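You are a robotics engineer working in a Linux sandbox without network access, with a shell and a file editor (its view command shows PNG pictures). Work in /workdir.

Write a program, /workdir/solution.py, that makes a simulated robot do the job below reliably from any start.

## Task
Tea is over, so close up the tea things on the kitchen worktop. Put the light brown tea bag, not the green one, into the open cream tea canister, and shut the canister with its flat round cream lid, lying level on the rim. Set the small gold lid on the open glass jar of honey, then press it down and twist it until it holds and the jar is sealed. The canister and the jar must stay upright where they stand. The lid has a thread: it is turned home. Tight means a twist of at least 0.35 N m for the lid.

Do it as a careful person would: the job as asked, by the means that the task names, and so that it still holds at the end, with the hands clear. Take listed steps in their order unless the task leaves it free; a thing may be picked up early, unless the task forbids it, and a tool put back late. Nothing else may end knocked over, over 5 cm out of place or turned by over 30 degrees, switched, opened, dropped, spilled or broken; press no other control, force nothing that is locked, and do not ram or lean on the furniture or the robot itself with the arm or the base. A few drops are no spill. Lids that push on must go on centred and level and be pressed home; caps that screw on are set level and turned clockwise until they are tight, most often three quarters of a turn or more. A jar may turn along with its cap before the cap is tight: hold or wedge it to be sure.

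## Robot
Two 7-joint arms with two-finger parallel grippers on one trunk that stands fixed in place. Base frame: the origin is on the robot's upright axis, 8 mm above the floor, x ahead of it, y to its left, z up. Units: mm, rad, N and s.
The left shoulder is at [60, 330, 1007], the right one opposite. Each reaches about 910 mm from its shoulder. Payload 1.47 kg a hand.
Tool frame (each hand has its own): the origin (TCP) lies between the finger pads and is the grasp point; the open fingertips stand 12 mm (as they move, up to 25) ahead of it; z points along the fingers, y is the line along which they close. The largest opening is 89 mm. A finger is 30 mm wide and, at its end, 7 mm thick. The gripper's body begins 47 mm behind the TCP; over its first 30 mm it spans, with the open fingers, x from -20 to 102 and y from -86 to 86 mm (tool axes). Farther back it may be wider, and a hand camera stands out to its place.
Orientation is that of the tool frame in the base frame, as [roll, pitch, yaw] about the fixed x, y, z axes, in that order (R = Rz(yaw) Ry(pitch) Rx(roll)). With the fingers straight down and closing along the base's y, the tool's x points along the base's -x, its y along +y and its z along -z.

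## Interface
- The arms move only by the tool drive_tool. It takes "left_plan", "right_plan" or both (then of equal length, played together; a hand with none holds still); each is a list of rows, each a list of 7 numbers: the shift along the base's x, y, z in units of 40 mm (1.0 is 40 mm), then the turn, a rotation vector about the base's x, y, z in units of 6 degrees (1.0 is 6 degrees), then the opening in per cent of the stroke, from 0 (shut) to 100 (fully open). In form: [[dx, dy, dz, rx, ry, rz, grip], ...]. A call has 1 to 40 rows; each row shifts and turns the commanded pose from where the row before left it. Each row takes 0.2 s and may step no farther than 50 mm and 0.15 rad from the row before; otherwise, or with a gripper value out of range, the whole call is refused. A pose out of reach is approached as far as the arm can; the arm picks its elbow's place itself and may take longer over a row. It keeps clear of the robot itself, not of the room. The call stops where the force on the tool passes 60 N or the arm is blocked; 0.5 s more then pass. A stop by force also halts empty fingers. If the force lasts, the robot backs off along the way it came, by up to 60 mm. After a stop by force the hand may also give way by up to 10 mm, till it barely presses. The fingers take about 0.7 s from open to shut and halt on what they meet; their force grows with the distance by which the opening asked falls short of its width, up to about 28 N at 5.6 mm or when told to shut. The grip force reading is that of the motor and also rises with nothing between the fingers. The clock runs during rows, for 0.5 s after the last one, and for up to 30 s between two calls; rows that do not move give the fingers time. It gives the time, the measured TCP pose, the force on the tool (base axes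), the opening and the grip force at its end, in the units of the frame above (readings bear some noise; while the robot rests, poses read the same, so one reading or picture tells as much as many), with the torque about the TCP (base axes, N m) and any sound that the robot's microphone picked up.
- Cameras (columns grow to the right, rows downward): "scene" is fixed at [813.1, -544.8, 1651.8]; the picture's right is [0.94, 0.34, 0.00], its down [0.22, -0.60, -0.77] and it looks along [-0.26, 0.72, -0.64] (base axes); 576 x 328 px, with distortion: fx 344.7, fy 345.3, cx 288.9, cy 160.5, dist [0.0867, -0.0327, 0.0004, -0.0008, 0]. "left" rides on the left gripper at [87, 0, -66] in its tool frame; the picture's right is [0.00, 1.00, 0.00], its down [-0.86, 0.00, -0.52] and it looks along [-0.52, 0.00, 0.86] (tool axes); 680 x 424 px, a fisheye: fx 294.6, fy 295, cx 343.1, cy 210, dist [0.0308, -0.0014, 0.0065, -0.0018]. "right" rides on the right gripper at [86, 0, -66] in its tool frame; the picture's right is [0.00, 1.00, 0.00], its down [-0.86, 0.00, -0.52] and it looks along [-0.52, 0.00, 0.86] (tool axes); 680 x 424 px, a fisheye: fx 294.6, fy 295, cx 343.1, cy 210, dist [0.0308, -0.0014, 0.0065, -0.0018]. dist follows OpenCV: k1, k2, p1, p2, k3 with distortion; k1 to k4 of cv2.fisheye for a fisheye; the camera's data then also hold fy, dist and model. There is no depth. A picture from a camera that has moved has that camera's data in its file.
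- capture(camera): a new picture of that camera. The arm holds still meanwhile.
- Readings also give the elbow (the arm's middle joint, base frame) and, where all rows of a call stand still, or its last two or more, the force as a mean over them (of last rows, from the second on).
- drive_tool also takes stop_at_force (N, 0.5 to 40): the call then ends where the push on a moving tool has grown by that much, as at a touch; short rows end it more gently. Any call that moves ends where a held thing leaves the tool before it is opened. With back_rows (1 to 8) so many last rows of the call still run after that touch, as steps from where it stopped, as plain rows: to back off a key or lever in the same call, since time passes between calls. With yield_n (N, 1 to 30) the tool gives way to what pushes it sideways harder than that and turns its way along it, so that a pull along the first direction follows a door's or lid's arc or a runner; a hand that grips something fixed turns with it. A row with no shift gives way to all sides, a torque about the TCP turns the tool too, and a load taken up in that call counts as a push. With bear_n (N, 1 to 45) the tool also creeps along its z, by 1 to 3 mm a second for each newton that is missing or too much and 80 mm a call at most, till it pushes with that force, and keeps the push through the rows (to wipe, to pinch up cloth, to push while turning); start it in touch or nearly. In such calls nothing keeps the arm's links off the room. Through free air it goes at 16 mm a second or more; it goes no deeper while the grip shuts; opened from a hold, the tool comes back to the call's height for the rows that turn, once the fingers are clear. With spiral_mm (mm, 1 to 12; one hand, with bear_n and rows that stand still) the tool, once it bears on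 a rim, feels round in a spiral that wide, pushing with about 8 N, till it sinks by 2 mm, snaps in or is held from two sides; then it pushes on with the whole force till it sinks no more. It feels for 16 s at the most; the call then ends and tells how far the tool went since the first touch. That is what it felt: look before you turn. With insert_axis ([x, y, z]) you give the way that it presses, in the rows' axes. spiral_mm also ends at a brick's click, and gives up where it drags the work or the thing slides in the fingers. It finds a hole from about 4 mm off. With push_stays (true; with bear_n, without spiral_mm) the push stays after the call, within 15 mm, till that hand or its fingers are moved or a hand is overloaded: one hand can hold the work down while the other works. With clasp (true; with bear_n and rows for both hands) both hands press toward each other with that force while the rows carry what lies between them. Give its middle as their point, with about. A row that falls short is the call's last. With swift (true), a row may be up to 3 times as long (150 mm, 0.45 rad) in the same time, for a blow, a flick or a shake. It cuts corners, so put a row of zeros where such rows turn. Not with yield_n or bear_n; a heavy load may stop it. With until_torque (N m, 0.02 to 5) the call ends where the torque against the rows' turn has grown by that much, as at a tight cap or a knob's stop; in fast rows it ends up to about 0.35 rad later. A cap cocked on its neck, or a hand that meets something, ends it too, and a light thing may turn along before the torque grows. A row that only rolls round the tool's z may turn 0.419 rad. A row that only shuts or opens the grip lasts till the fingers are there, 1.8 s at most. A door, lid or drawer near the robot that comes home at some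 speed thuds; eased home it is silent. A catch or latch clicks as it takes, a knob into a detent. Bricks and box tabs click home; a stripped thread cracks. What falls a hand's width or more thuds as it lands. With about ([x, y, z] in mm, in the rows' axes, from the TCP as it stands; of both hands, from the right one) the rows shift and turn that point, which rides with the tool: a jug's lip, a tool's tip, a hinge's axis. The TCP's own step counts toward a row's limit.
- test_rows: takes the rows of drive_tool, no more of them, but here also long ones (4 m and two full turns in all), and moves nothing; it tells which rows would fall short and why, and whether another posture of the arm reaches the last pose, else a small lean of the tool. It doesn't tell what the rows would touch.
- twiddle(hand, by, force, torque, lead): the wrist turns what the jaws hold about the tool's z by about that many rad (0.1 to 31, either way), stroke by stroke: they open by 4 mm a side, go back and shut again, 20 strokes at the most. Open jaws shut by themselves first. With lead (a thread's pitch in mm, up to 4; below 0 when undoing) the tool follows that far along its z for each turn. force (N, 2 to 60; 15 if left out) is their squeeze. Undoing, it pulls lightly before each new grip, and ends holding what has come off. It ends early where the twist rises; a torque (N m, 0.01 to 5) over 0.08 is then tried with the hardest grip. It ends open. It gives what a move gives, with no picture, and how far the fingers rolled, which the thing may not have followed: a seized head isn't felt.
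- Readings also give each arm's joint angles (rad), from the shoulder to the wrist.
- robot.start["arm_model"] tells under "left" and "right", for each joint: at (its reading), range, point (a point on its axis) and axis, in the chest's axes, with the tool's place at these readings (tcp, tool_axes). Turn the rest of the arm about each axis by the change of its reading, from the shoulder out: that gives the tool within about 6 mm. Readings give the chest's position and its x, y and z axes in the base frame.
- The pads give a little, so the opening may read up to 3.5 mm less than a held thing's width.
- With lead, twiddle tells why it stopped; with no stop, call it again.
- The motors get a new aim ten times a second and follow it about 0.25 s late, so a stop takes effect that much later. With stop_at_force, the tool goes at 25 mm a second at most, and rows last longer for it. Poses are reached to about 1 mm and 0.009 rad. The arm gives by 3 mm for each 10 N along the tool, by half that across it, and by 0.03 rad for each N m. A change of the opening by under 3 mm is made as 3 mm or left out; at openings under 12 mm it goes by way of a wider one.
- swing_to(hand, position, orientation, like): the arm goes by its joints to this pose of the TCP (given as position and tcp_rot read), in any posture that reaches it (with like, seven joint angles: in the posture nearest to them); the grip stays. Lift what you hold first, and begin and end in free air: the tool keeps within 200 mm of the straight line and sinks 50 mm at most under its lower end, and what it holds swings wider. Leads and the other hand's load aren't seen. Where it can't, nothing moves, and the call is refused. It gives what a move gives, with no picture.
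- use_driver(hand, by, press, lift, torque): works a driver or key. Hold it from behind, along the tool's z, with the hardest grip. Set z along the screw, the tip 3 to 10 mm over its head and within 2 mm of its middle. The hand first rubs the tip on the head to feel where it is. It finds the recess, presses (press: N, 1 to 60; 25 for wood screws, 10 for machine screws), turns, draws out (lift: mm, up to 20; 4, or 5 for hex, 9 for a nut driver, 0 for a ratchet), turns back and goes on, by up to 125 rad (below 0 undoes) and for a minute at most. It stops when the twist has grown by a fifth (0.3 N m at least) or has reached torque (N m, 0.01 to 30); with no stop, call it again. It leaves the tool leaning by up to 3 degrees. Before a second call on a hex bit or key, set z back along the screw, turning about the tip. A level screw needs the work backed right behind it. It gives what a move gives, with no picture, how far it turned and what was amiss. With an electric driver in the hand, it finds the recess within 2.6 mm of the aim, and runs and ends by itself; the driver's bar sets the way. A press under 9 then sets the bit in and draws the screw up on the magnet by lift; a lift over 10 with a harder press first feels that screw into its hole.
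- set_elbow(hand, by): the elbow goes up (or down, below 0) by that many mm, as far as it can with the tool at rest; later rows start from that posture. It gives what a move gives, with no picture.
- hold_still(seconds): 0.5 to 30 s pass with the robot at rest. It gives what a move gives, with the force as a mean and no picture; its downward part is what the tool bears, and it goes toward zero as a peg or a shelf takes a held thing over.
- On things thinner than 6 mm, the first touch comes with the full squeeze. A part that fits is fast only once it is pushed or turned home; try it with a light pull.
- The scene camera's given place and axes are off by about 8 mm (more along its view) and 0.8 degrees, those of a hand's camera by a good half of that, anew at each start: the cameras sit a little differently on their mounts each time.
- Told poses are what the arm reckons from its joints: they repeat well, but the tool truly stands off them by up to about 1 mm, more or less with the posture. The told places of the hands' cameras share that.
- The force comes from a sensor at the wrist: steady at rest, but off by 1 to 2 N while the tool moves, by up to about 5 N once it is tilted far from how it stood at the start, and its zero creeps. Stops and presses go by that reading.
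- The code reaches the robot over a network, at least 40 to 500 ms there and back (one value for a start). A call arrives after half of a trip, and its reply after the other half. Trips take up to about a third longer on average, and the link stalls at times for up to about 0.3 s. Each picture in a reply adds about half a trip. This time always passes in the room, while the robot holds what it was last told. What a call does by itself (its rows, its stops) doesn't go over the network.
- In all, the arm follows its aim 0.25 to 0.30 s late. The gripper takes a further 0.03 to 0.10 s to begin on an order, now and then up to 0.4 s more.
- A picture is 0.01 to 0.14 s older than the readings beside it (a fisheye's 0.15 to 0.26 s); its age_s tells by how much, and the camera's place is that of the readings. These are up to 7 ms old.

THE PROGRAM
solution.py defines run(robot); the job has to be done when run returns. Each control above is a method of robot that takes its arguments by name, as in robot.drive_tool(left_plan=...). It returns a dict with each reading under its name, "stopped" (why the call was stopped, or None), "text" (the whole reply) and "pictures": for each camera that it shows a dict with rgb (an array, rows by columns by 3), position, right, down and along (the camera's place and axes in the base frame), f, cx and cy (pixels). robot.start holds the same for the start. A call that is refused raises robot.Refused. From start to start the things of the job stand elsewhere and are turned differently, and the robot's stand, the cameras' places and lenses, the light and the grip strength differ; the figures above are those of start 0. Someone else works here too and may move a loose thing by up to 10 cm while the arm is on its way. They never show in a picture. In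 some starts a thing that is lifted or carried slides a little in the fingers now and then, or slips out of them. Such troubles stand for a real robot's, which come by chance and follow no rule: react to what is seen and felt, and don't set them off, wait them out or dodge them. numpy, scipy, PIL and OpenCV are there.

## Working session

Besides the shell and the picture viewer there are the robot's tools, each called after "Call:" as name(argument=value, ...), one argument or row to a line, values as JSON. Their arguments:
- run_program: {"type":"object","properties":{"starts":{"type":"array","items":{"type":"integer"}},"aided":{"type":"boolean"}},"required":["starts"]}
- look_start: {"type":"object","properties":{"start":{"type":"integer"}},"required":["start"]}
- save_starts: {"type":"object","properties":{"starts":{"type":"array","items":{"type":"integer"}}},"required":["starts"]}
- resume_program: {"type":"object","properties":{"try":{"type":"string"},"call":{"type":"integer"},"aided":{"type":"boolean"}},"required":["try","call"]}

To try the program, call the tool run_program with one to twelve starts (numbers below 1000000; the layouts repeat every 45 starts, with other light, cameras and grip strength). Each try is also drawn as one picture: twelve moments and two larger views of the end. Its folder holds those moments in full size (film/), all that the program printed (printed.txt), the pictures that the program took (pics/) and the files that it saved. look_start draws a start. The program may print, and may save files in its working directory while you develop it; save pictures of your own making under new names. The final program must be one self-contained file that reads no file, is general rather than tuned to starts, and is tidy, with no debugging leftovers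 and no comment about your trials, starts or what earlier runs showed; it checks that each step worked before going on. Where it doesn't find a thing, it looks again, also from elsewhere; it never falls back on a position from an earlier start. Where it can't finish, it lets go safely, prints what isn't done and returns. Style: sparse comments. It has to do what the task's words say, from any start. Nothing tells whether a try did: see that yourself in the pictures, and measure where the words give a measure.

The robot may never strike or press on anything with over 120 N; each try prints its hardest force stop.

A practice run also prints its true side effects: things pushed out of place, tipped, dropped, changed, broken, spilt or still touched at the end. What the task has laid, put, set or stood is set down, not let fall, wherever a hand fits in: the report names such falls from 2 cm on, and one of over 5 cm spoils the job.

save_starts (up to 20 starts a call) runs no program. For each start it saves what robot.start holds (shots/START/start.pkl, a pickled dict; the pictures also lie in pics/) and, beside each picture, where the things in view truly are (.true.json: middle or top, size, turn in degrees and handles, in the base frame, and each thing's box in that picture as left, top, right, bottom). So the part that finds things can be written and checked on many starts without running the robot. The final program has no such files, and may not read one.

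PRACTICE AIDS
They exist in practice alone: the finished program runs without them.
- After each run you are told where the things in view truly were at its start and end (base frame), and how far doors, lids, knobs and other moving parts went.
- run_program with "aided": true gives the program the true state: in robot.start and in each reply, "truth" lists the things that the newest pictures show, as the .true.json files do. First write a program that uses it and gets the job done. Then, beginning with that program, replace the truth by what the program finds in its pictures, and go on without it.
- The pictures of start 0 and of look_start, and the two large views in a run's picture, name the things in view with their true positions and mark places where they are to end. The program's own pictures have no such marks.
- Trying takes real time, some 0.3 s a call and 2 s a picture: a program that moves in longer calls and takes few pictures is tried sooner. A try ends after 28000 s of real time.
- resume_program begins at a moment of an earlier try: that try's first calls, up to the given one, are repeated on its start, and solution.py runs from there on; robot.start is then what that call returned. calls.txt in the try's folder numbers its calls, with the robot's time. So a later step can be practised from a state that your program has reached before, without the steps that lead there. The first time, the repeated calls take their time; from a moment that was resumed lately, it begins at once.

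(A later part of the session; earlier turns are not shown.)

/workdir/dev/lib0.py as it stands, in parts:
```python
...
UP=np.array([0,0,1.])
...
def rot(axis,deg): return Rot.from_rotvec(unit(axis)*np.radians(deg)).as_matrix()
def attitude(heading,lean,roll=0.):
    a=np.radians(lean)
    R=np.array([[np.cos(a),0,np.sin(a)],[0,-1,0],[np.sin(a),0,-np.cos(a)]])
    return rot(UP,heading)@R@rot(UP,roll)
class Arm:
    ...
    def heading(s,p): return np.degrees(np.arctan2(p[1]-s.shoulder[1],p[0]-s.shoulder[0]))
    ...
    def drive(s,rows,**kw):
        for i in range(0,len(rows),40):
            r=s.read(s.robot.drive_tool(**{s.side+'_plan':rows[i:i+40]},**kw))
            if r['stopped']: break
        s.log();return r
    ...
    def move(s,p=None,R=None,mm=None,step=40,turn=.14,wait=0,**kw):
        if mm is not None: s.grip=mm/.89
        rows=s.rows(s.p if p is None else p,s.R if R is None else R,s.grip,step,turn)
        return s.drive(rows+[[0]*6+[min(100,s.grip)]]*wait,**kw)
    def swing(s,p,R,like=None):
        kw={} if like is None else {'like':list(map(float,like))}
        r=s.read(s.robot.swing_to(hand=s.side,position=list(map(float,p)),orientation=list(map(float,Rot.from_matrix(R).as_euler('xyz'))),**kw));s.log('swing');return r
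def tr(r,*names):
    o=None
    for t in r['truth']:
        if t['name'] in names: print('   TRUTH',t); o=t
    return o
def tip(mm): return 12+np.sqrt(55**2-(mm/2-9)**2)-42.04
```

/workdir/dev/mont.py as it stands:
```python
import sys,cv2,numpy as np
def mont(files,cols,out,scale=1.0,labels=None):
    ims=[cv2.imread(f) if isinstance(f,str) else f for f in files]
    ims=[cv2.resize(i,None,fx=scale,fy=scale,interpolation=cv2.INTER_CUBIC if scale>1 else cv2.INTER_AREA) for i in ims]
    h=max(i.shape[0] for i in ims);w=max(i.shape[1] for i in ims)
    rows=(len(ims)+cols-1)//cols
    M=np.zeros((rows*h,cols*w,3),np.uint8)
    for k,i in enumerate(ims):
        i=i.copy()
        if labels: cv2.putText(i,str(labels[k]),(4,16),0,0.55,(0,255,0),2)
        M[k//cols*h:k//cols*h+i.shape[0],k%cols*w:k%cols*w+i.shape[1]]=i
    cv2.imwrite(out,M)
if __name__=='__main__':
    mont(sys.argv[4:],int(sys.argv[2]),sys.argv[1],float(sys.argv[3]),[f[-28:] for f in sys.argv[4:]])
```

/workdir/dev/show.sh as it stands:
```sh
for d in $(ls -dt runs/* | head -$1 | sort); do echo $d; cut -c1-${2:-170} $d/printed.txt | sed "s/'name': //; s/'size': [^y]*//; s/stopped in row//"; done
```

```bash
cd /workdir; sh dev/show.sh 2; python3 dev/mont.py pics/m1.png 3 0.85 runs/007_start2/pics/0[0-9][1-9]_left.png
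```

```text
runs/007_start2
swing left t 3.3 [ 560.4  330.  1199.7] F [-0.1  0.2  0.2] T [-0.02  0.01 -0.02] op 88.8 0.1 
   TRUTH {'tea canister lid', 'centre': [692.0, 393.0, 931.0], yaw': 3.0, 'tilt': 0, 'foot_top_z': [918.0, 944.0]}
 left t 6.5 [605.2 384.  993.5] F [-0.6 -0.6  0.5] T [0.05 0.01 0.06] op 30.0 0.0 
 left t 8.0 [604.9 384.7 957.2] F [-0.4  0.1 -0.1] T [ 0.   -0.05 -0.01] op 30.0 0.0 
   TRUTH {'tea canister lid', 'centre': [749.0, 381.0, 931.0], yaw': 3.0, 'tilt': 0, 'foot_top_z': [918.0, 944.0]}
 left t 9.5 [662.5 373.9 993.7] F [-0.3  0.2 -0.2] T [-0.01 -0.04 -0.02] op 30.0 0.2 
 left t 11.3 [662.3 374.4 956.7] F [ 0.2 -0.4  0.3] T [0.02 0.06 0.05] op 30.0 0.0 
   TRUTH {'tea canister lid', 'centre': [749.0, 381.0, 931.0], yaw': 3.0, 'tilt': 0, 'foot_top_z': [918.0, 944.0]}
 left t 14.5 [662.4 374.9 950.5] F [0.  0.  0.6] T [ 0.02 -0.05  0.02] op 29.6 0.0  10 (left hand): the force on the tool changed by as much as was asked; t
expected [662.20470046 374.57538421 950.00946212]
 left t 15.4 [662.3 374.6 950.6] F [0.  0.  0.4] T [-0.03 -0.02 -0.02] op 30.0 0.0 
 left t 18.6 [697.3 377.4 950.5] F [-0.4 -0.1  0.3] T [ 0.   -0.03 -0.01] op 30.0 0.2 
   TRUTH {'tea canister lid', 'centre': [754.0, 381.0, 931.0], yaw': 3.0, 'tilt': 0, 'foot_top_z': [918.0, 944.0]}
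 left t 20.7 [701.5 377.5 962.9] F [-0.5 -0.2  0. ] T [ 0.02 -0.02  0.02] op 30.0 0.0 
   TRUTH {'tea canister lid', 'centre': [767.0, 382.0, 931.0], yaw': 3.0, 'tilt': 0, 'foot_top_z': [918.0, 944.0]}
 left t 22.4 [699.5 377.1 969.1] F [-0.2  0.1  0. ] T [ 0.   -0.01 -0.01] op 30.0 0.0 
   TRUTH {'tea canister lid', 'centre': [767.0, 382.0, 931.0], yaw': 3.0, 'tilt': 0, 'foot_top_z': [918.0, 944.0]}
 left t 23.9 [699.7 377.2 969.3] F [-0.3  0.  -0.1] T [ 0.   -0.03 -0.01] op 19.9 0.1 
 left t 25.4 [699.7 377.2 969.3] F [-0.4  0.   0. ] T [ 0.   -0.02 -0.01] op 0.0 20.8 
   TRUTH {'tea canister lid', 'centre': [767.0, 382.0, 931.0], yaw': 3.0, 'tilt': 0, 'foot_top_z': [918.0, 944.0]}
 left t 27.3 [674.3 375.2 995.3] F [-0.8  0.1 -0.7] T [ 0.01 -0.11 -0.03] op 0.0 20.9 
   TRUTH {'tea canister lid', 'centre': [767.0, 382.0, 931.0], yaw': 3.0, 'tilt': 0, 'foot_top_z': [918.0, 944.0]}
[741.54492318 380.10340187 995.15142115]
 left t 29.8 [ 674.7  375.4 1089. ] F [-0.2 -0.1 -0.2] T [ 0.01 -0.03  0.01] op 0.0 21.3 
   TRUTH {'tea canister lid', 'centre': [767.0, 382.0, 931.0], yaw': 3.0, 'tilt': 0, 'foot_top_z': [918.0, 944.0]}
   TRUTH {'tea canister', 'centre': [799.0, 268.0, 985.0], yaw': 3.0, 'tilt': 0, 'foot_top_z': [918.0, 1053.0]}
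 left t 32.5 [ 731.4  273.6 1085.2] F [-0.4  0.2  0.1] T [ 0.01  0.02 -0.04] op 0.0 21.3 
   TRUTH {'tea canister lid', 'centre': [767.0, 382.0, 931.0], yaw': 3.0, 'tilt': 0, 'foot_top_z': [918.0, 944.0]}
 left t 38.2 [ 731.2  273.6 1063.2] F [-0.4  0.1  0. ] T [ 0.01  0.02 -0.01] op 0.0 21.2 
expected [ 731.81241876  273.63684714 1067.        ]
   TRUTH {'tea canister lid', 'centre': [767.0, 382.0, 931.0], yaw': 3.0, 'tilt': 0, 'foot_top_z': [918.0, 944.0]}
 left t 39.5 [ 731.2  273.5 1064.1] F [-0.4  0.2 -0.2] T [ 0.   -0.02 -0.02] op 0.0 21.0 
 left t 40.7 [ 731.   273.5 1065.1] F [-0.4  0.1  2.3] T [ 0.   -0.02 -0.02] op 18.1 0.1 
   TRUTH {'tea canister lid', 'centre': [767.0, 382.0, 931.0], yaw': 3.0, 'tilt': 0, 'foot_top_z': [918.0, 944.0]}
 left t 44.4 [ 706.9  275.9 1064.5] F [-0.2  0.2  2. ] T [ 0.   -0.03 -0.01] op 18.1 0.0 
   TRUTH {'tea canister', 'centre': [774.0, 270.0, 985.0], yaw': 3.0, 'tilt': 0, 'foot_top_z': [918.0, 1053.0]}
   TRUTH {'tea canister lid', 'centre': [767.0, 382.0, 931.0], yaw': 3.0, 'tilt': 0, 'foot_top_z': [918.0, 944.0]}
runs/007_start3
swing left t 3.1 [ 560.2  330.6 1200.2] F [0.4 0.2 0. ] T [-0.02  0.05 -0.01] op 88.8 0.0 
   TRUTH {'tea canister lid', 'centre': [733.0, 347.0, 927.0], yaw': -1.0, 'tilt': 0, 'foot_top_z': [914.0, 940.0]}
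 left t 6.1 [645.3 343.7 989.8] F [0.4 0.  0.3] T [0.   0.08 0.  ] op 30.1 0.0 
 left t 7.6 [645.7 345.  951.9] F [ 0.6 -0.2  0. ] T [0.   0.06 0.03] op 30.1 0.0 
   TRUTH {'tea canister lid', 'centre': [733.0, 347.0, 927.0], yaw': -1.0, 'tilt': 0, 'foot_top_z': [914.0, 940.0]}
 left t 10.4 [646.  345.3 946. ] F [0.5 0.3 0.5] T [-0.05  0.03 -0.04] op 29.6 0.0  10 (left hand): the force on the tool changed by as much as was asked; t
expected [645.99500238 344.80225117 946.00946212]
 left t 11.2 [645.9 344.9 946. ] F [0.1 0.4 0.6] T [-0.04  0.06 -0.03] op 29.6 0.0 
 left t 14.5 [682.6 346.4 947.8] F [ 0.2  0.4 -0.5] T [-0.04  0.01 -0.04] op 30.1 0.1 
   TRUTH {'tea canister lid', 'centre': [741.0, 347.0, 927.0], yaw': -1.0, 'tilt': 0, 'foot_top_z': [914.0, 940.0]}
 left t 16.1 [684.3 345.1 958.6] F [ 0.5  0.4 -0.3] T [-0.03  0.   -0.03] op 30.1 0.1 
   TRUTH {'tea canister lid', 'centre': [750.0, 347.0, 927.0], yaw': -1.0, 'tilt': 0, 'foot_top_z': [914.0, 940.0]}
 left t 17.5 [685.  345.9 965.7] F [0.1 0.8 0. ] T [-0.04  0.01 -0.09] op 30.1 0.2 
   TRUTH {'tea canister lid', 'centre': [750.0, 347.0, 927.0], yaw': -1.0, 'tilt': 0, 'foot_top_z': [914.0, 940.0]}
 left t 18.7 [684.8 345.8 965.2] F [ 0.   0.4 -0.1] T [-0.02  0.   -0.03] op 20.0 0.2 
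 left t 20.2 [684.8 345.8 965.2] F [ 0.5  0.7 -0.1] T [-0.04  0.03 -0.08] op 0.0 22.7 
   TRUTH {'tea canister lid', 'centre': [750.0, 347.0, 927.0], yaw': -1.0, 'tilt': 0, 'foot_top_z': [914.0, 940.0]}
 left t 21.8 [657.3 345.9 991.4] F [ 0.6  1.1 -0.3] T [-0.01 -0.03 -0.14] op 0.0 23.0 
   TRUTH {'tea canister lid', 'centre': [750.0, 347.0, 927.0], yaw': -1.0, 'tilt': 0, 'foot_top_z': [914.0, 940.0]}
[724.69342177 347.90904814 991.58853786]
 left t 24.0 [ 658.5  345.1 1085.7] F [ 0.5  0.7 -0.5] T [-0.01 -0.05 -0.08] op 0.0 22.4 
   TRUTH {'tea canister lid', 'centre': [750.0, 347.0, 927.0], yaw': -1.0, 'tilt': 0, 'foot_top_z': [914.0, 940.0]}
   TRUTH {'tea canister', 'centre': [831.0, 215.0, 981.0], yaw': -1.0, 'tilt': 0, 'foot_top_z': [914.0, 1049.0]}
 left t 27.0 [ 763.7  224.6 1080.6] F [ 0.1  0.7 -0.2] T [-0.01 -0.01 -0.09] op 0.0 22.4 
   TRUTH {'tea canister lid', 'centre': [750.0, 347.0, 927.0], yaw': -1.0, 'tilt': 0, 'foot_top_z': [914.0, 940.0]}
 left t 32.2 [ 763.4  224.8 1059.2] F [ 0.4  0.6 -0.3] T [-0.02 -0.02 -0.07] op 0.0 23.2 
expected [ 764.31410205  224.94666442 1063.        ]
   TRUTH {'tea canister lid', 'centre': [750.0, 347.0, 927.0], yaw': -1.0, 'tilt': 0, 'foot_top_z': [914.0, 940.0]}
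 left t 33.2 [ 763.4  225.1 1060.4] F [ 0.4  0.7 -0.4] T [-0.02 -0.04 -0.08] op 0.0 22.5 
 left t 34.3 [ 763.4  224.9 1061. ] F [0.7 0.4 1.4] T [-0.03 -0.12 -0.03] op 17.6 0.0 
   TRUTH {'tea canister lid', 'centre': [750.0, 347.0, 927.0], yaw': -1.0, 'tilt': 0, 'foot_top_z': [914.0, 940.0]}
 left t 37.7 [ 739.   229.1 1060.3] F [0.2 0.3 1.5] T [-0.04 -0.08 -0.06] op 17.9 0.1 
   TRUTH {'tea canister', 'centre': [807.0, 219.0, 981.0], yaw': -1.0, 'tilt': 0, 'foot_top_z': [914.0, 1049.0]}
   TRUTH {'tea canister lid', 'centre': [750.0, 347.0, 927.0], yaw': -1.0, 'tilt': 0, 'foot_top_z': [914.0, 940.0]}
```

```bash
cd /workdir && ls runs/007_start2/pics/*left.png; cat > dev/t.py <<'E'
import glob,cv2,numpy as np
from mont import mont
fs=sorted(glob.glob('runs/007_start2/pics/*left.png'))[2:6]
mont([np.rot90(cv2.imread(f)[100:400,200:480],1) for f in fs],2,'pics/m1.png',2.8,[f[-12:] for f in fs])
E
python3 dev/t.py
```

```text
runs/007_start2/pics/000_left.png
runs/007_start2/pics/005_left.png
runs/007_start2/pics/008_left.png
runs/007_start2/pics/014_left.png
runs/007_start2/pics/016_left.png
runs/007_start2/pics/018_left.png
runs/007_start2/pics/022_left.png
runs/007_start2/pics/024_left.png
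runs/007_start2/pics/027_left.png
runs/007_start2/pics/029_left.png
runs/007_start2/pics/032_left.png
runs/007_start2/pics/035_left.png
runs/007_start2/pics/038_left.png
```

View /workdir/pics/m1.png

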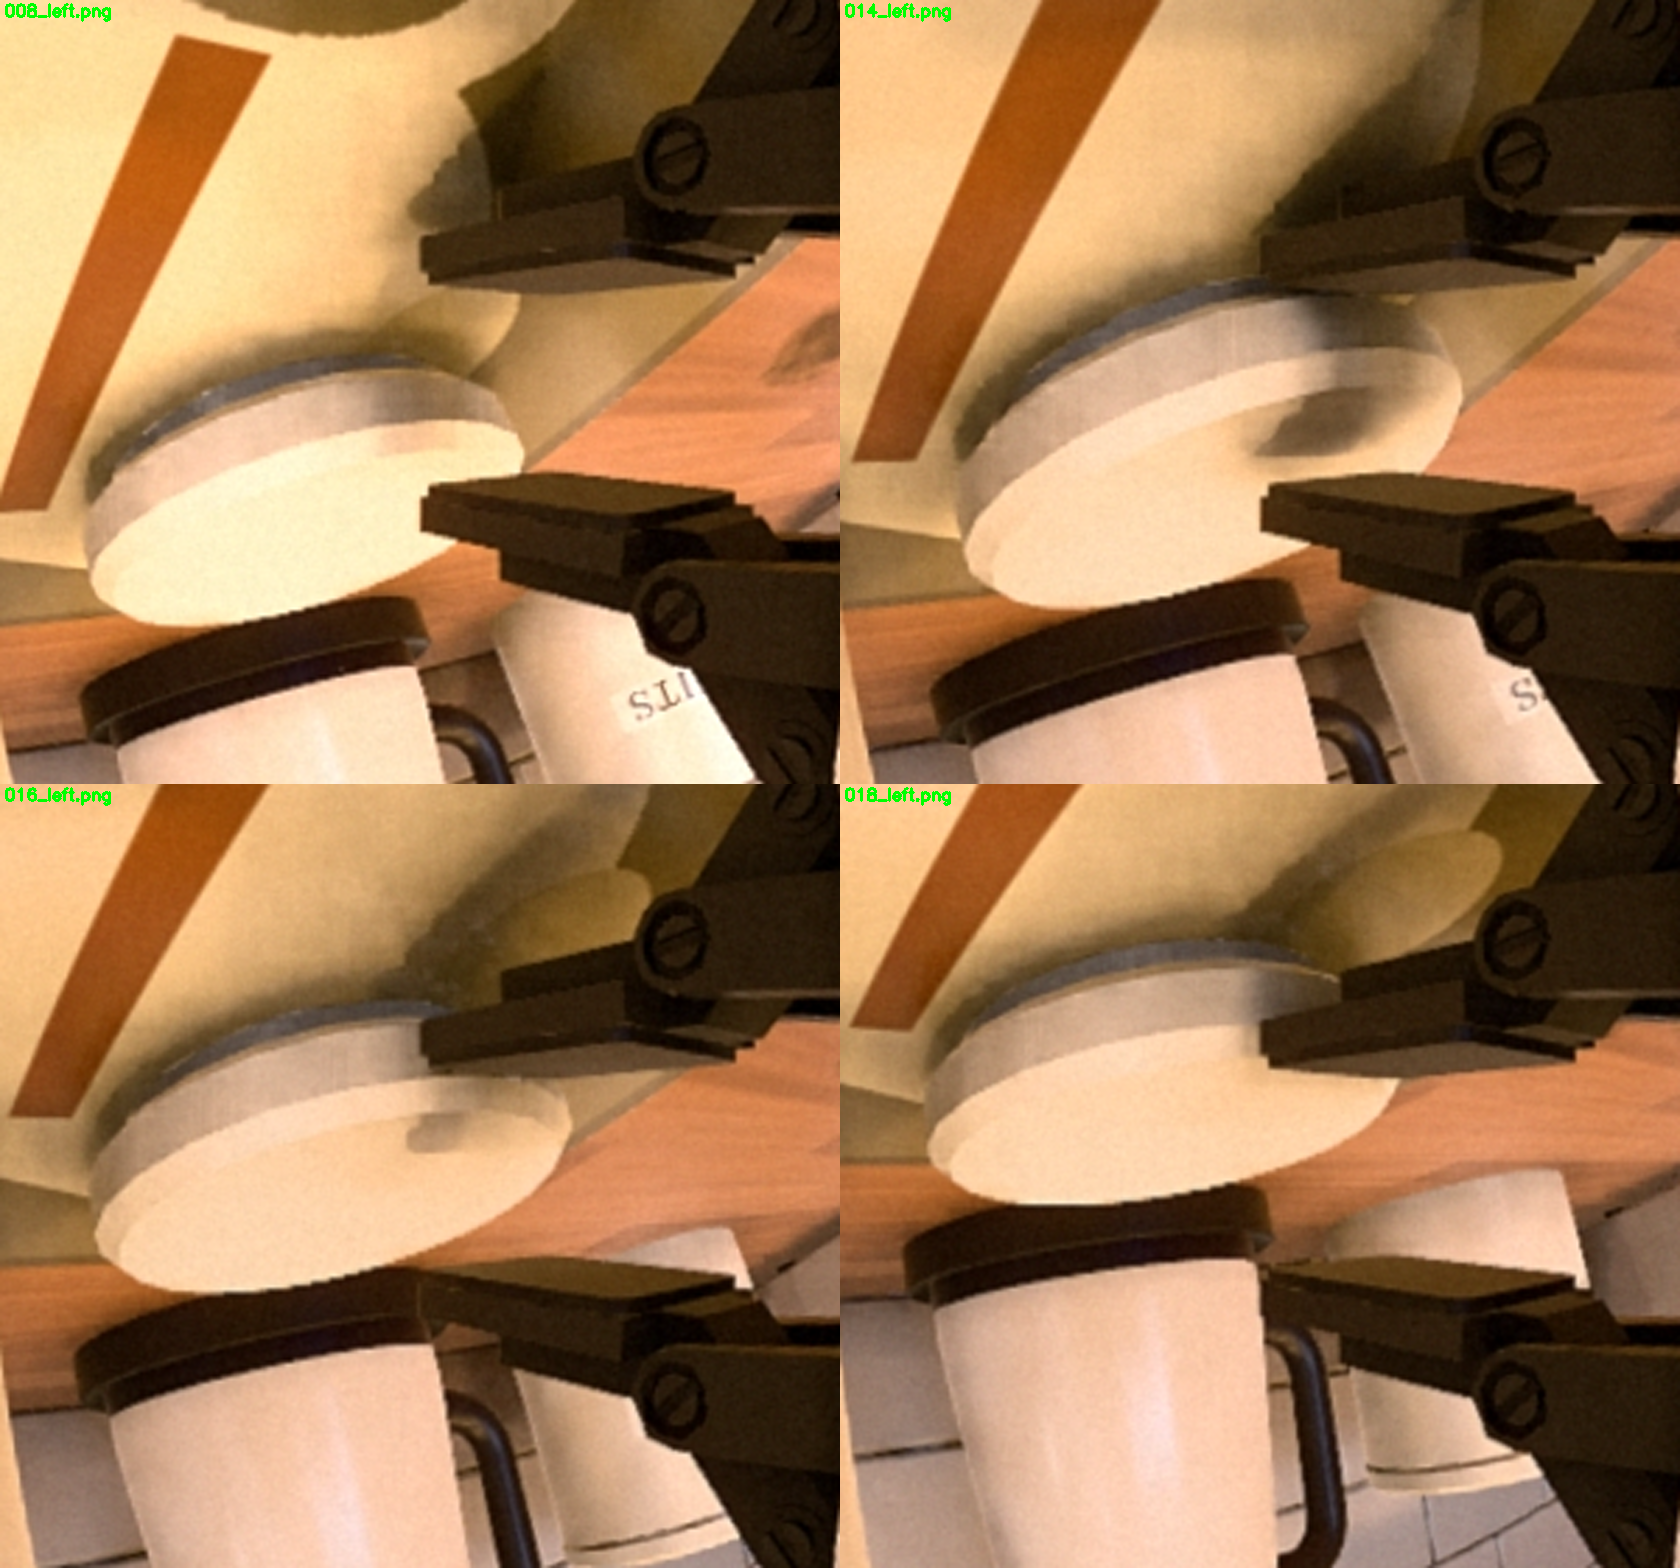

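```bash
cd /workdir && cat dev/lib0.py > solution.py; cat >> solution.py <<'E'
def run(robot):
    L=Arm(robot,'left')
    r=L.swing([560,330,1200],attitude(0,45),[0,0,0,1.4,0,.6,0])
    N='tea canister lid'
    t=tr(robot.start,N)
    def pose(u,hq,b,w):
        A=attitude(h,90-b,-90);n=A[:,1]*np.sign(A[2,1])
        return lid+d*u+UP*hq-A[:,2]*tip(w)+n*w/2,A
    def Q():
        n=L.R[:,1]*np.sign(L.R[2,1]);return L.p+L.R[:,2]*tip(L.opening)-n*L.opening/2
    lid=np.array(t['centre'][:2]+[t['foot_top_z'][0]])
    h=L.heading(lid);d=rot(UP,h)[:,0]
    L.move(*pose(-75,50,34,40),40)
    L.move(*pose(-75,12,34,40),step=10)
    def rep(tag):
        t=[t for t in robot.capture(camera='scene')['truth'] if t['name']==N][0]
        q=Q();print('PROBE',tag,'h %.1f r %.1f'%(q[2]-907,(np.array(t['centre'])-q)@d),t['centre'],t['tilt'])
        return np.array(t['centre'][:2]+[907])
    for hq in [6.2,6.2,8,10,12,14,17,20,23,25]:
        L.move(*pose(-58,hq,34,40),step=10)
        L.move(*pose(-41 if hq<11 else -45,hq,34,40),step=3)
        lid=rep(hq)
        L.move(*pose(-58,hq,34,40),step=10)
    L.move(*pose(-58,6.5,29,40),step=10)
    L.move(*pose(-42,6.5,29,40),step=3)
    for k in range(8):
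        rep('lift');L.move(L.p+UP*2,step=1)
E
```

```text
(no output)
```

Call:
run_program(
  starts=[0],
  aided=true,
)

```text
start 0: the program ran to its end; ended at 62 s after 61 calls; force stops 0; side effects: tea canister lid is still touched; picture: runs/008_start0/film.png
truly, at the start (base frame, mm): breakfast tea bag middle [681.0, 265.0, 910.0], turned 7.0 degrees; tea canister middle [808.0, 300.0, 974.0], turned 7.0 degrees; tea canister lid middle [693.0, 418.0, 920.0], turned 7.0 degrees; clover honey jar middle [734.0, -45.0, 963.0], turned -123.0 degrees
truly, at the end (base frame, mm): breakfast tea bag middle [681.0, 265.0, 910.0], turned 7.0 degrees; tea canister middle [808.0, 300.0, 974.0], turned 7.0 degrees; tea canister lid middle [744.0, 423.0, 924.0], turned 8.0 degrees; clover honey jar middle [734.0, -45.0, 963.0], turned -123.0 degrees; small glass board middle [730.0, 362.0, 904.0], turned 7.0 degrees; cutlery unit right drawer middle [781.0, 464.0, 763.0], slid to 0.0 (shut 0.0, open 417.0); kettle base middle [972.0, 534.0, 913.0], turned 97.0 degrees; kettle middle [968.0, 565.0, 1015.0], turned 97.0 degrees; white mug middle [986.0, 282.0, 986.0], turned -88.0 degrees; kettle lid middle [971.0, 537.0, 1116.0], turned to -0.0 degrees (shut 0.0, open 82.0); mug tree middle [1040.0, 264.0, 1077.0], turned 7.0 degrees; cutlery unit left drawer middle [746.0, 757.0, 763.0], slid to 0.0 (shut 0.0, open 417.0); brown mug middle [991.0, 254.0, 1176.0], turned -63.0 degrees; mint tea bag middle [645.0, 818.0, 905.0], turned 27.0 degrees; biscuits canister middle [933.0, 772.0, 982.0], turned -63.0 degrees; grey mug middle [1061.0, 214.0, 1076.0], turned 12.0 degrees
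truly, parts that move: cutlery unit right drawer slides from 0 (shut) to 417 (open) mm: 0 at the start, 0 to 0 on the way, 0 at the end; kettle lid turns from 0 (shut) to 82 (open) degrees: -0 at the start, -0 to -0 on the way, -0 at the end; cutlery unit left drawer slides from 0 (shut) to 417 (open) mm: 0 at the start, 0 to 0 on the way, 0 at the end
40.0 0.1 
 left t 33.3 [656.1 413.4 953.7] F [-0.1 -0.3 -0.8] T [ 0.02 -0.11  0.02] op 40.0 0.1 
 left t 35.0 [669.2 414.1 954.4] F [ 0.  -0.1 -0.5] T [ 0.   -0.04 -0.01] op 40.0 0.1 
PROBE 17 h 17.5 r 49.7 [727.0, 422.0, 920.0] 0
 left t 36.8 [661.2 412.  954. ] F [ 0.  -0.1 -0.6] T [ 0.   -0.05  0.01] op 40.0 0.0 
 left t 38.5 [660.7 413.4 957.3] F [-0.3 -0.5 -0.1] T [ 0.02 -0.04  0.03] op 40.0 0.1 
 left t 40.1 [674.5 414.  956.4] F [ 0.1 -0.2 -0.5] T [ 0.01 -0.05  0.02] op 40.0 0.1 
PROBE 20 h 19.5 r 49.4 [732.0, 422.0, 920.0] 0
 left t 41.3 [665.2 412.9 956.4] F [-0.1  0.1 -0.4] T [-0.03 -0.06 -0.04] op 40.0 0.1 
 left t 42.2 [666.7 412.1 960.6] F [ 0.2  0.3 -0.5] T [-0.04 -0.03 -0.07] op 40.0 0.1 
 left t 43.9 [678.7 414.9 959.7] F [ 0.1 -0.1 -0.7] T [-0.01 -0.07 -0.01] op 40.0 0.0 
PROBE 23 h 22.7 r 49.4 [736.0, 423.0, 920.0] 0
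 left t 44.9 [669.5 413.2 959.7] F [ 0.2 -0.4 -0.5] T [ 0.02 -0.03  0.03] op 40.0 0.0 
 left t 45.8 [670.6 414.6 961.6] F [ 0.2 -0.2 -0.8] T [ 0.01 -0.08  0.  ] op 40.0 0.0 
 left t 47.5 [682.6 415.8 962.7] F [ 0.2  0.4 -0.6] T [-0.04 -0.04 -0.06] op 40.0 0.0 
PROBE 25 h 25.7 r 47.3 [738.0, 422.0, 920.0] 0
 left t 48.7 [672.4 412.7 961.8] F [-0.2 -0.4 -0.5] T [ 0.04 -0.07  0.03] op 40.0 0.0 
 left t 49.8 [669.2 412.8 945. ] F [ 0.2 -0.1  3.6] T [-0.04  0.25  0.03] op 39.7 0.1 
 left t 51.7 [683.4 414.8 944.4] F [-5.5 -1.   9. ] T [-0.15  0.61 -0.05] op 39.7 0.0 
PROBE lift h 8.4 r 46.2 [740.0, 423.0, 920.0] 0
 left t 52.9 [684.1 414.8 944.4] F [-3.5 -0.5  5.5] T [-0.11  0.42 -0.02] op 40.0 0.6 
PROBE lift h 8.2 r 45.6 [740.0, 423.0, 920.0] 0
 left t 54.2 [684.6 414.4 944.8] F [-1.2  0.2  1.5] T [-0.03  0.16 -0.04] op 40.0 0.5 
PROBE lift h 8.7 r 46.0 [741.0, 423.0, 920.0] 0
 left t 55.5 [685.7 414.3 945.5] F [-0.2  0.3 -0.9] T [-0.02 -0.1  -0.05] op 40.0 0.4 
PROBE lift h 9.5 r 45.7 [742.0, 423.0, 920.0] 1
 left t 56.7 [685.5 414.6 948.4] F [-0.1 -0.2 -0.8] T [ 0.01 -0.08  0.01] op 40.0 0.2 
PROBE lift h 12.4 r 46.9 [743.0, 423.0, 921.0] 2
 left t 58.0 [685.5 414.6 950.4] F [-0.1  0.4 -0.7] T [-0.04 -0.08 -0.07] op 40.0 0.5 
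PROBE lift h 14.4 r 46.9 [743.0, 423.0, 922.0] 3
 left t 59.2 [685.3 414.9 952.2] F [-0.1  0.  -0.4] T [-0.02 -0.02 -0.03] op 40.0 0.6 
PROBE lift h 16.2 r 47.0 [743.0, 423.0, 922.0] 4
 left t 60.5 [685.5 413.6 954.4] F [-0.1  0.3 -0.9] T [-0.02 -0.09 -0.06] op 40.0 0.4 
PROBE lift h 18.4 r 48.0 [744.0, 423.0, 923.0] 5
 left t 61.8 [685.4 413.7 956.4] F [ 0.2 -0.2 -1.1] T [ 0.01 -0.1   0.02] op 40.0 0.2
```

```bash
cd /workdir; sh dev/show.sh 1 | grep PROBE; python3 -c "
import cv2
i=cv2.imread('start0/pics/000_left.png')[318:345,380:610]
cv2.imwrite('pics/m1.png',cv2.resize(i,None,fx=6,fy=6,interpolation=cv2.INTER_CUBIC))"
```

```text
PROBE 6.2 h 7.3 r 44.4 [696.0, 418.0, 920.0] 0
PROBE 6.2 h 6.6 r 44.9 [699.0, 418.0, 920.0] 0
PROBE 8 h 8.5 r 46.4 [705.0, 419.0, 920.0] 0
PROBE 10 h 9.8 r 47.1 [712.0, 420.0, 920.0] 0
PROBE 12 h 12.2 r 49.7 [717.0, 421.0, 920.0] 0
PROBE 14 h 14.0 r 50.0 [722.0, 422.0, 920.0] 0
PROBE 17 h 17.5 r 49.7 [727.0, 422.0, 920.0] 0
PROBE 20 h 19.5 r 49.4 [732.0, 422.0, 920.0] 0
PROBE 23 h 22.7 r 49.4 [736.0, 423.0, 920.0] 0
PROBE 25 h 25.7 r 47.3 [738.0, 422.0, 920.0] 0
PROBE lift h 8.4 r 46.2 [740.0, 423.0, 920.0] 0
PROBE lift h 8.2 r 45.6 [740.0, 423.0, 920.0] 0
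PROBE lift h 8.7 r 46.0 [741.0, 423.0, 920.0] 0
PROBE lift h 9.5 r 45.7 [742.0, 423.0, 920.0] 1
PROBE lift h 12.4 r 46.9 [743.0, 423.0, 921.0] 2
PROBE lift h 14.4 r 46.9 [743.0, 423.0, 922.0] 3
PROBE lift h 16.2 r 47.0 [743.0, 423.0, 922.0] 4
PROBE lift h 18.4 r 48.0 [744.0, 423.0, 923.0] 5
```

View /workdir/pics/m1.png

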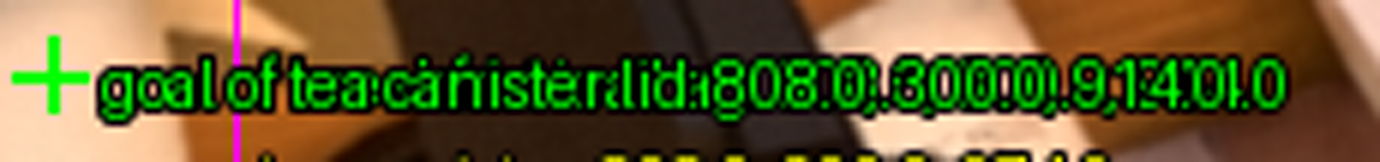

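```bash
cd /workdir && cat dev/lib0.py > solution.py; cat >> solution.py <<'E'
def run(robot):
    L=Arm(robot,'left');R=Arm(robot,'right')
    r=L.swing([560,330,1200],attitude(0,45),[0,0,0,1.4,0,.6,0])
    N='tea canister lid';B='breakfast tea bag';C='tea canister'
    bag=np.array([681,265,907.]);A=attitude(7,0)
    L.move(bag+UP*60,A,64)
    L.move(bag+UP*25.5,A,step=5)
    L.move(mm=36,wait=3)
    tr(robot.capture(camera='left'),B)
    L.move(bag+UP*180,attitude(0,30),step=20)
    tr(robot.capture(camera='left'),B)
    can=np.array([808,300,1042.]);A=attitude(-2,21)
    L.move(can+UP*40,attitude(-2,26))
    L.move(can+UP*0+[0,0,0],attitude(-2,21),step=10)
    L.move(can+UP*-50+[5,0,0],attitude(-2,17),step=3,stop_at_force=3)
    tr(robot.capture(camera='left'),B,C)
    L.move(L.p+UP*4)
    L.move(mm=50,wait=3);print(L.r['text'])
    L.move(can+UP*50,attitude(-2,30),step=10)
    tr(robot.capture(camera='left'),B,C)
    lid=np.array([693,418,907.]);lean=35;hh=19.5
    h=L.heading(lid);d=rot(UP,h)[:,0];A=attitude(h,lean)
    p=lid-d*22.8+UP*hh-A@[15,0,12]
    L.move(p-d*10+UP*160,A,89)
    L.move(p-d*10,A,step=20)
    L.move(p+d*2,A,step=2)
    L.move(mm=0,wait=3)
    L.move(L.p+UP*155,step=20)
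    h=L.heading(can);d=rot(UP,h)[:,0];A=attitude(h,lean)
    p=can-d*21.5+UP*hh-A@[15,0,12]
    L.move(p+UP*15,A,step=20)
    tr(robot.capture(camera='left'),N,C)
    L.move(p-UP*20,A,step=2,stop_at_force=3)
    tr(robot.capture(camera='left'),N,C)
    L.move(mm=89,wait=2)
    L.move(L.p-d*10+UP*2,step=2)
    L.move(L.p+UP*50)
    tr(robot.capture(camera='left'),N,C)
    # jar
    J='clover honey jar';G='lid'
    r=R.swing([560,-330,1200],attitude(0,45),[0,0,0,1.4,0,.6,0])
    cap=np.array([781,-146,907.]);jar=np.array([734,-45,1020.]);lean=30
    def gp(c,h):
        A=attitude(h,lean);return c-A@[-13,0,tip(56)],A
    h=R.heading(cap)
    R.move(*gp(cap+UP*60,h),74)
    R.move(*gp(cap+UP*3,h),step=8)
    tr(robot.capture(camera='right'),J,G)
    R.move(mm=0,wait=3)
    R.move(R.p+UP*130,step=20)
    tr(robot.capture(camera='right'),J,G)
    h=R.heading(jar)
    R.move(*gp(jar+UP*13,h+30),step=20)
    tr(robot.capture(camera='right'),J,G)
    R.move(*gp(jar-UP*13,h+30),step=1,stop_at_force=4);print(R.r['text'])
    tr(robot.capture(camera='right'),J,G)
    for k in range(9):
        ab=list(map(float,R.R@[-13,0,tip(56)]))
        r=R.drive([[0,0,0,0,0,-1,0]]*10,about=ab,bear_n=10,insert_axis=[0,0,-1],until_torque=.5)
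        if k==0:print(r['text'])
        tr(robot.capture(camera='right'),J,G)
        R.move(mm=68,wait=2)
        if r['stopped']:break
        R.drive([[0,0,0,0,0,1.25,R.grip]]*8,about=list(map(float,R.R@[-13,0,tip(56)])))
        R.move(mm=0,wait=2)
    R.move(R.p+UP*50)
E
```

```text
(no output)
```

Call:
run_program(
  starts=[0],
  aided=true,
)

```text
start 0: the program ran to its end; ended at 143 s after 83 calls; force stops 0; side effects: s clover honey jar was pushed out of place; tea canister was pushed out of place; picture: runs/009_start0/film.png
truly, at the start (base frame, mm): breakfast tea bag middle [681.0, 265.0, 910.0], turned 7.0 degrees; tea canister middle [808.0, 300.0, 974.0], turned 7.0 degrees; tea canister lid middle [693.0, 418.0, 920.0], turned 7.0 degrees; clover honey jar middle [734.0, -45.0, 963.0], turned -123.0 degrees
truly, at the end (base frame, mm): breakfast tea bag middle [681.0, 265.0, 910.0], turned 7.0 degrees; tea canister middle [756.0, 301.0, 974.0], turned -3.0 degrees; tea canister lid middle [643.0, 404.0, 920.0], turned 15.0 degrees; clover honey jar middle [781.0, 19.0, 963.0], turned -58.0 degrees; lid middle [715.0, -117.0, 914.0], turned -117.0 degrees; large glass board middle [788.0, -125.0, 904.0], turned 7.0 degrees; small glass board middle [730.0, 362.0, 904.0], turned 7.0 degrees; brown mug middle [991.0, 254.0, 1176.0], turned -63.0 degrees; white mug middle [986.0, 282.0, 986.0], turned -88.0 degrees; kettle lid middle [971.0, 537.0, 1116.0], turned to -0.0 degrees (shut 0.0, open 82.0); mug tree middle [1040.0, 264.0, 1077.0], turned 7.0 degrees; grey mug middle [1061.0, 214.0, 1076.0], turned 12.0 degrees; white jug middle [1061.0, 38.0, 1007.0], turned 87.0 degrees; kettle middle [968.0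, 565.0, 1015.0], turned 97.0 degrees; kettle base middle [972.0, 534.0, 913.0], turned 97.0 degrees; kitchen roll middle [1111.0, -127.0, 1017.0], turned 7.0 degrees
truly, parts that move: cutlery unit right drawer slides from 0 (shut) to 417 (open) mm: 0 at the start, 0 to 0 on the way, 0 at the end; kettle lid turns from 0 (shut) to 82 (open) degrees: -0 at the start, -0 to -0 on the way, -0 at the end; cutlery unit left drawer slides from 0 (shut) to 417 (open) mm: 0 at the start, 0 to 0 on the way, 0 at the end
0, -46.0, 964.0], 'size': [68.0, 68.0, 113.0], 'yaw': -47.0, 'tilt': 2, 'foot_top_z': [906.0, 1021.0]}
   TRUTH {'name': 'lid', 'centre': [711.0, -114.0, 914.0], 'size': [58.0, 57.0, 15.0], 'yaw': -125.0, 'tilt': 180, 'foot_top_z': [907.0, 922.0]}
 right t 116.6 [ 735.6  -42.7 1006.1] F [-1.3 -0.8 -0.7] T [ 0.11 -0.21  0.09] op 67.8 0.1 
 right t 118.9 [735.8 -47.4 995.4] F [-0.7 -0.4  0.8] T [ 0.01 -0.23 -0.14] op 68.5 0.7 
 right t 120.5 [735.3 -47.7 994.4] F [-1.5  0.7 -0.7] T [ 0.01 -0.19 -0.11] op 0.0 18.9 
 right t 123.3 [735.8 -48.5 949.8] F [-1.4 -0.9 -1. ] T [ 0.13 -0.25  0.11] op 0.0 18.5 
   TRUTH {'name': 'clover honey jar', 'centre': [773.0, -1.0, 963.0], 'size': [68.0, 68.0, 113.0], 'yaw': -43.0, 'tilt': 0, 'foot_top_z': [907.0, 1020.0]}
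   TRUTH {'name': 'lid', 'centre': [711.0, -114.0, 914.0], 'size': [58.0, 57.0, 15.0], 'yaw': -125.0, 'tilt': 180, 'foot_top_z': [907.0, 922.0]}
 right t 125.4 [735.2 -48.1 949.9] F [-1.5 -0.9 -1.1] T [ 0.07 -0.21  0.08] op 67.2 0.1 
 right t 127.6 [734.9 -47.2 950.1] F [-1.4  0.5 -0.3] T [ 0.02 -0.16 -0.09] op 67.5 0.0 
 right t 129.3 [735.3 -48.1 949.9] F [-1.5  0.5 -0.4] T [ 0.02 -0.18 -0.12] op 0.0 23.1 
 right t 132.0 [737.1 -48.1 934.5] F [-1.7 -1.9  9.2] T [ 0.   -0.18  0.07] op 0.0 21.7 
   TRUTH {'name': 'clover honey jar', 'centre': [781.0, 17.0, 963.0], 'size': [68.0, 68.0, 113.0], 'yaw': -57.0, 'tilt': 0, 'foot_top_z': [906.0, 1019.0]}
   TRUTH {'name': 'lid', 'centre': [711.0, -114.0, 914.0], 'size': [58.0, 57.0, 15.0], 'yaw': -125.0, 'tilt': 180, 'foot_top_z': [906.0, 921.0]}
 right t 134.7 [737.1 -48.8 934. ] F [-1.6 -0.9 -1.4] T [ 0.01 -0.21  0.04] op 67.5 0.0 
 right t 136.9 [736.9 -46.1 930.1] F [-1.6  1.3  5.8] T [ 0.12 -0.12 -0.2 ] op 67.8 0.6 
 right t 138.8 [736.2 -46.8 934.5] F [-4.7  0.4  9.9] T [ 0.04 -0.2  -0.15] op 0.0 22.3 
 right t 139.9 [735.8 -45.4 935.3] F [-1.8  1.3 -0.2] T [-0.03 -0.19 -0.13] op 0.0 23.1 stopped in row 3 (right hand): the held thing left the tool; the commanded pose is now the measured one
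   TRUTH {'name': 'clover honey jar', 'centre': [781.0, 19.0, 963.0], 'size': [68.0, 68.0, 113.0], 'yaw': -58.0, 'tilt': 0, 'foot_top_z': [907.0, 1020.0]}
   TRUTH {'name': 'lid', 'centre': [715.0, -117.0, 914.0], 'size': [58.0, 57.0, 15.0], 'yaw': -117.0, 'tilt': 180, 'foot_top_z': [907.0, 922.0]}
 right t 141.7 [736.5 -46.7 934.1] F [-1.6  0.2 -0.3] T [ 0.04 -0.18 -0.1 ] op 67.8 0.0 
 right t 142.8 [736.8 -47.  983.8] F [-1.7  0.5 -0.7] T [ 0.03 -0.2  -0.12] op 67.8 0.0
```

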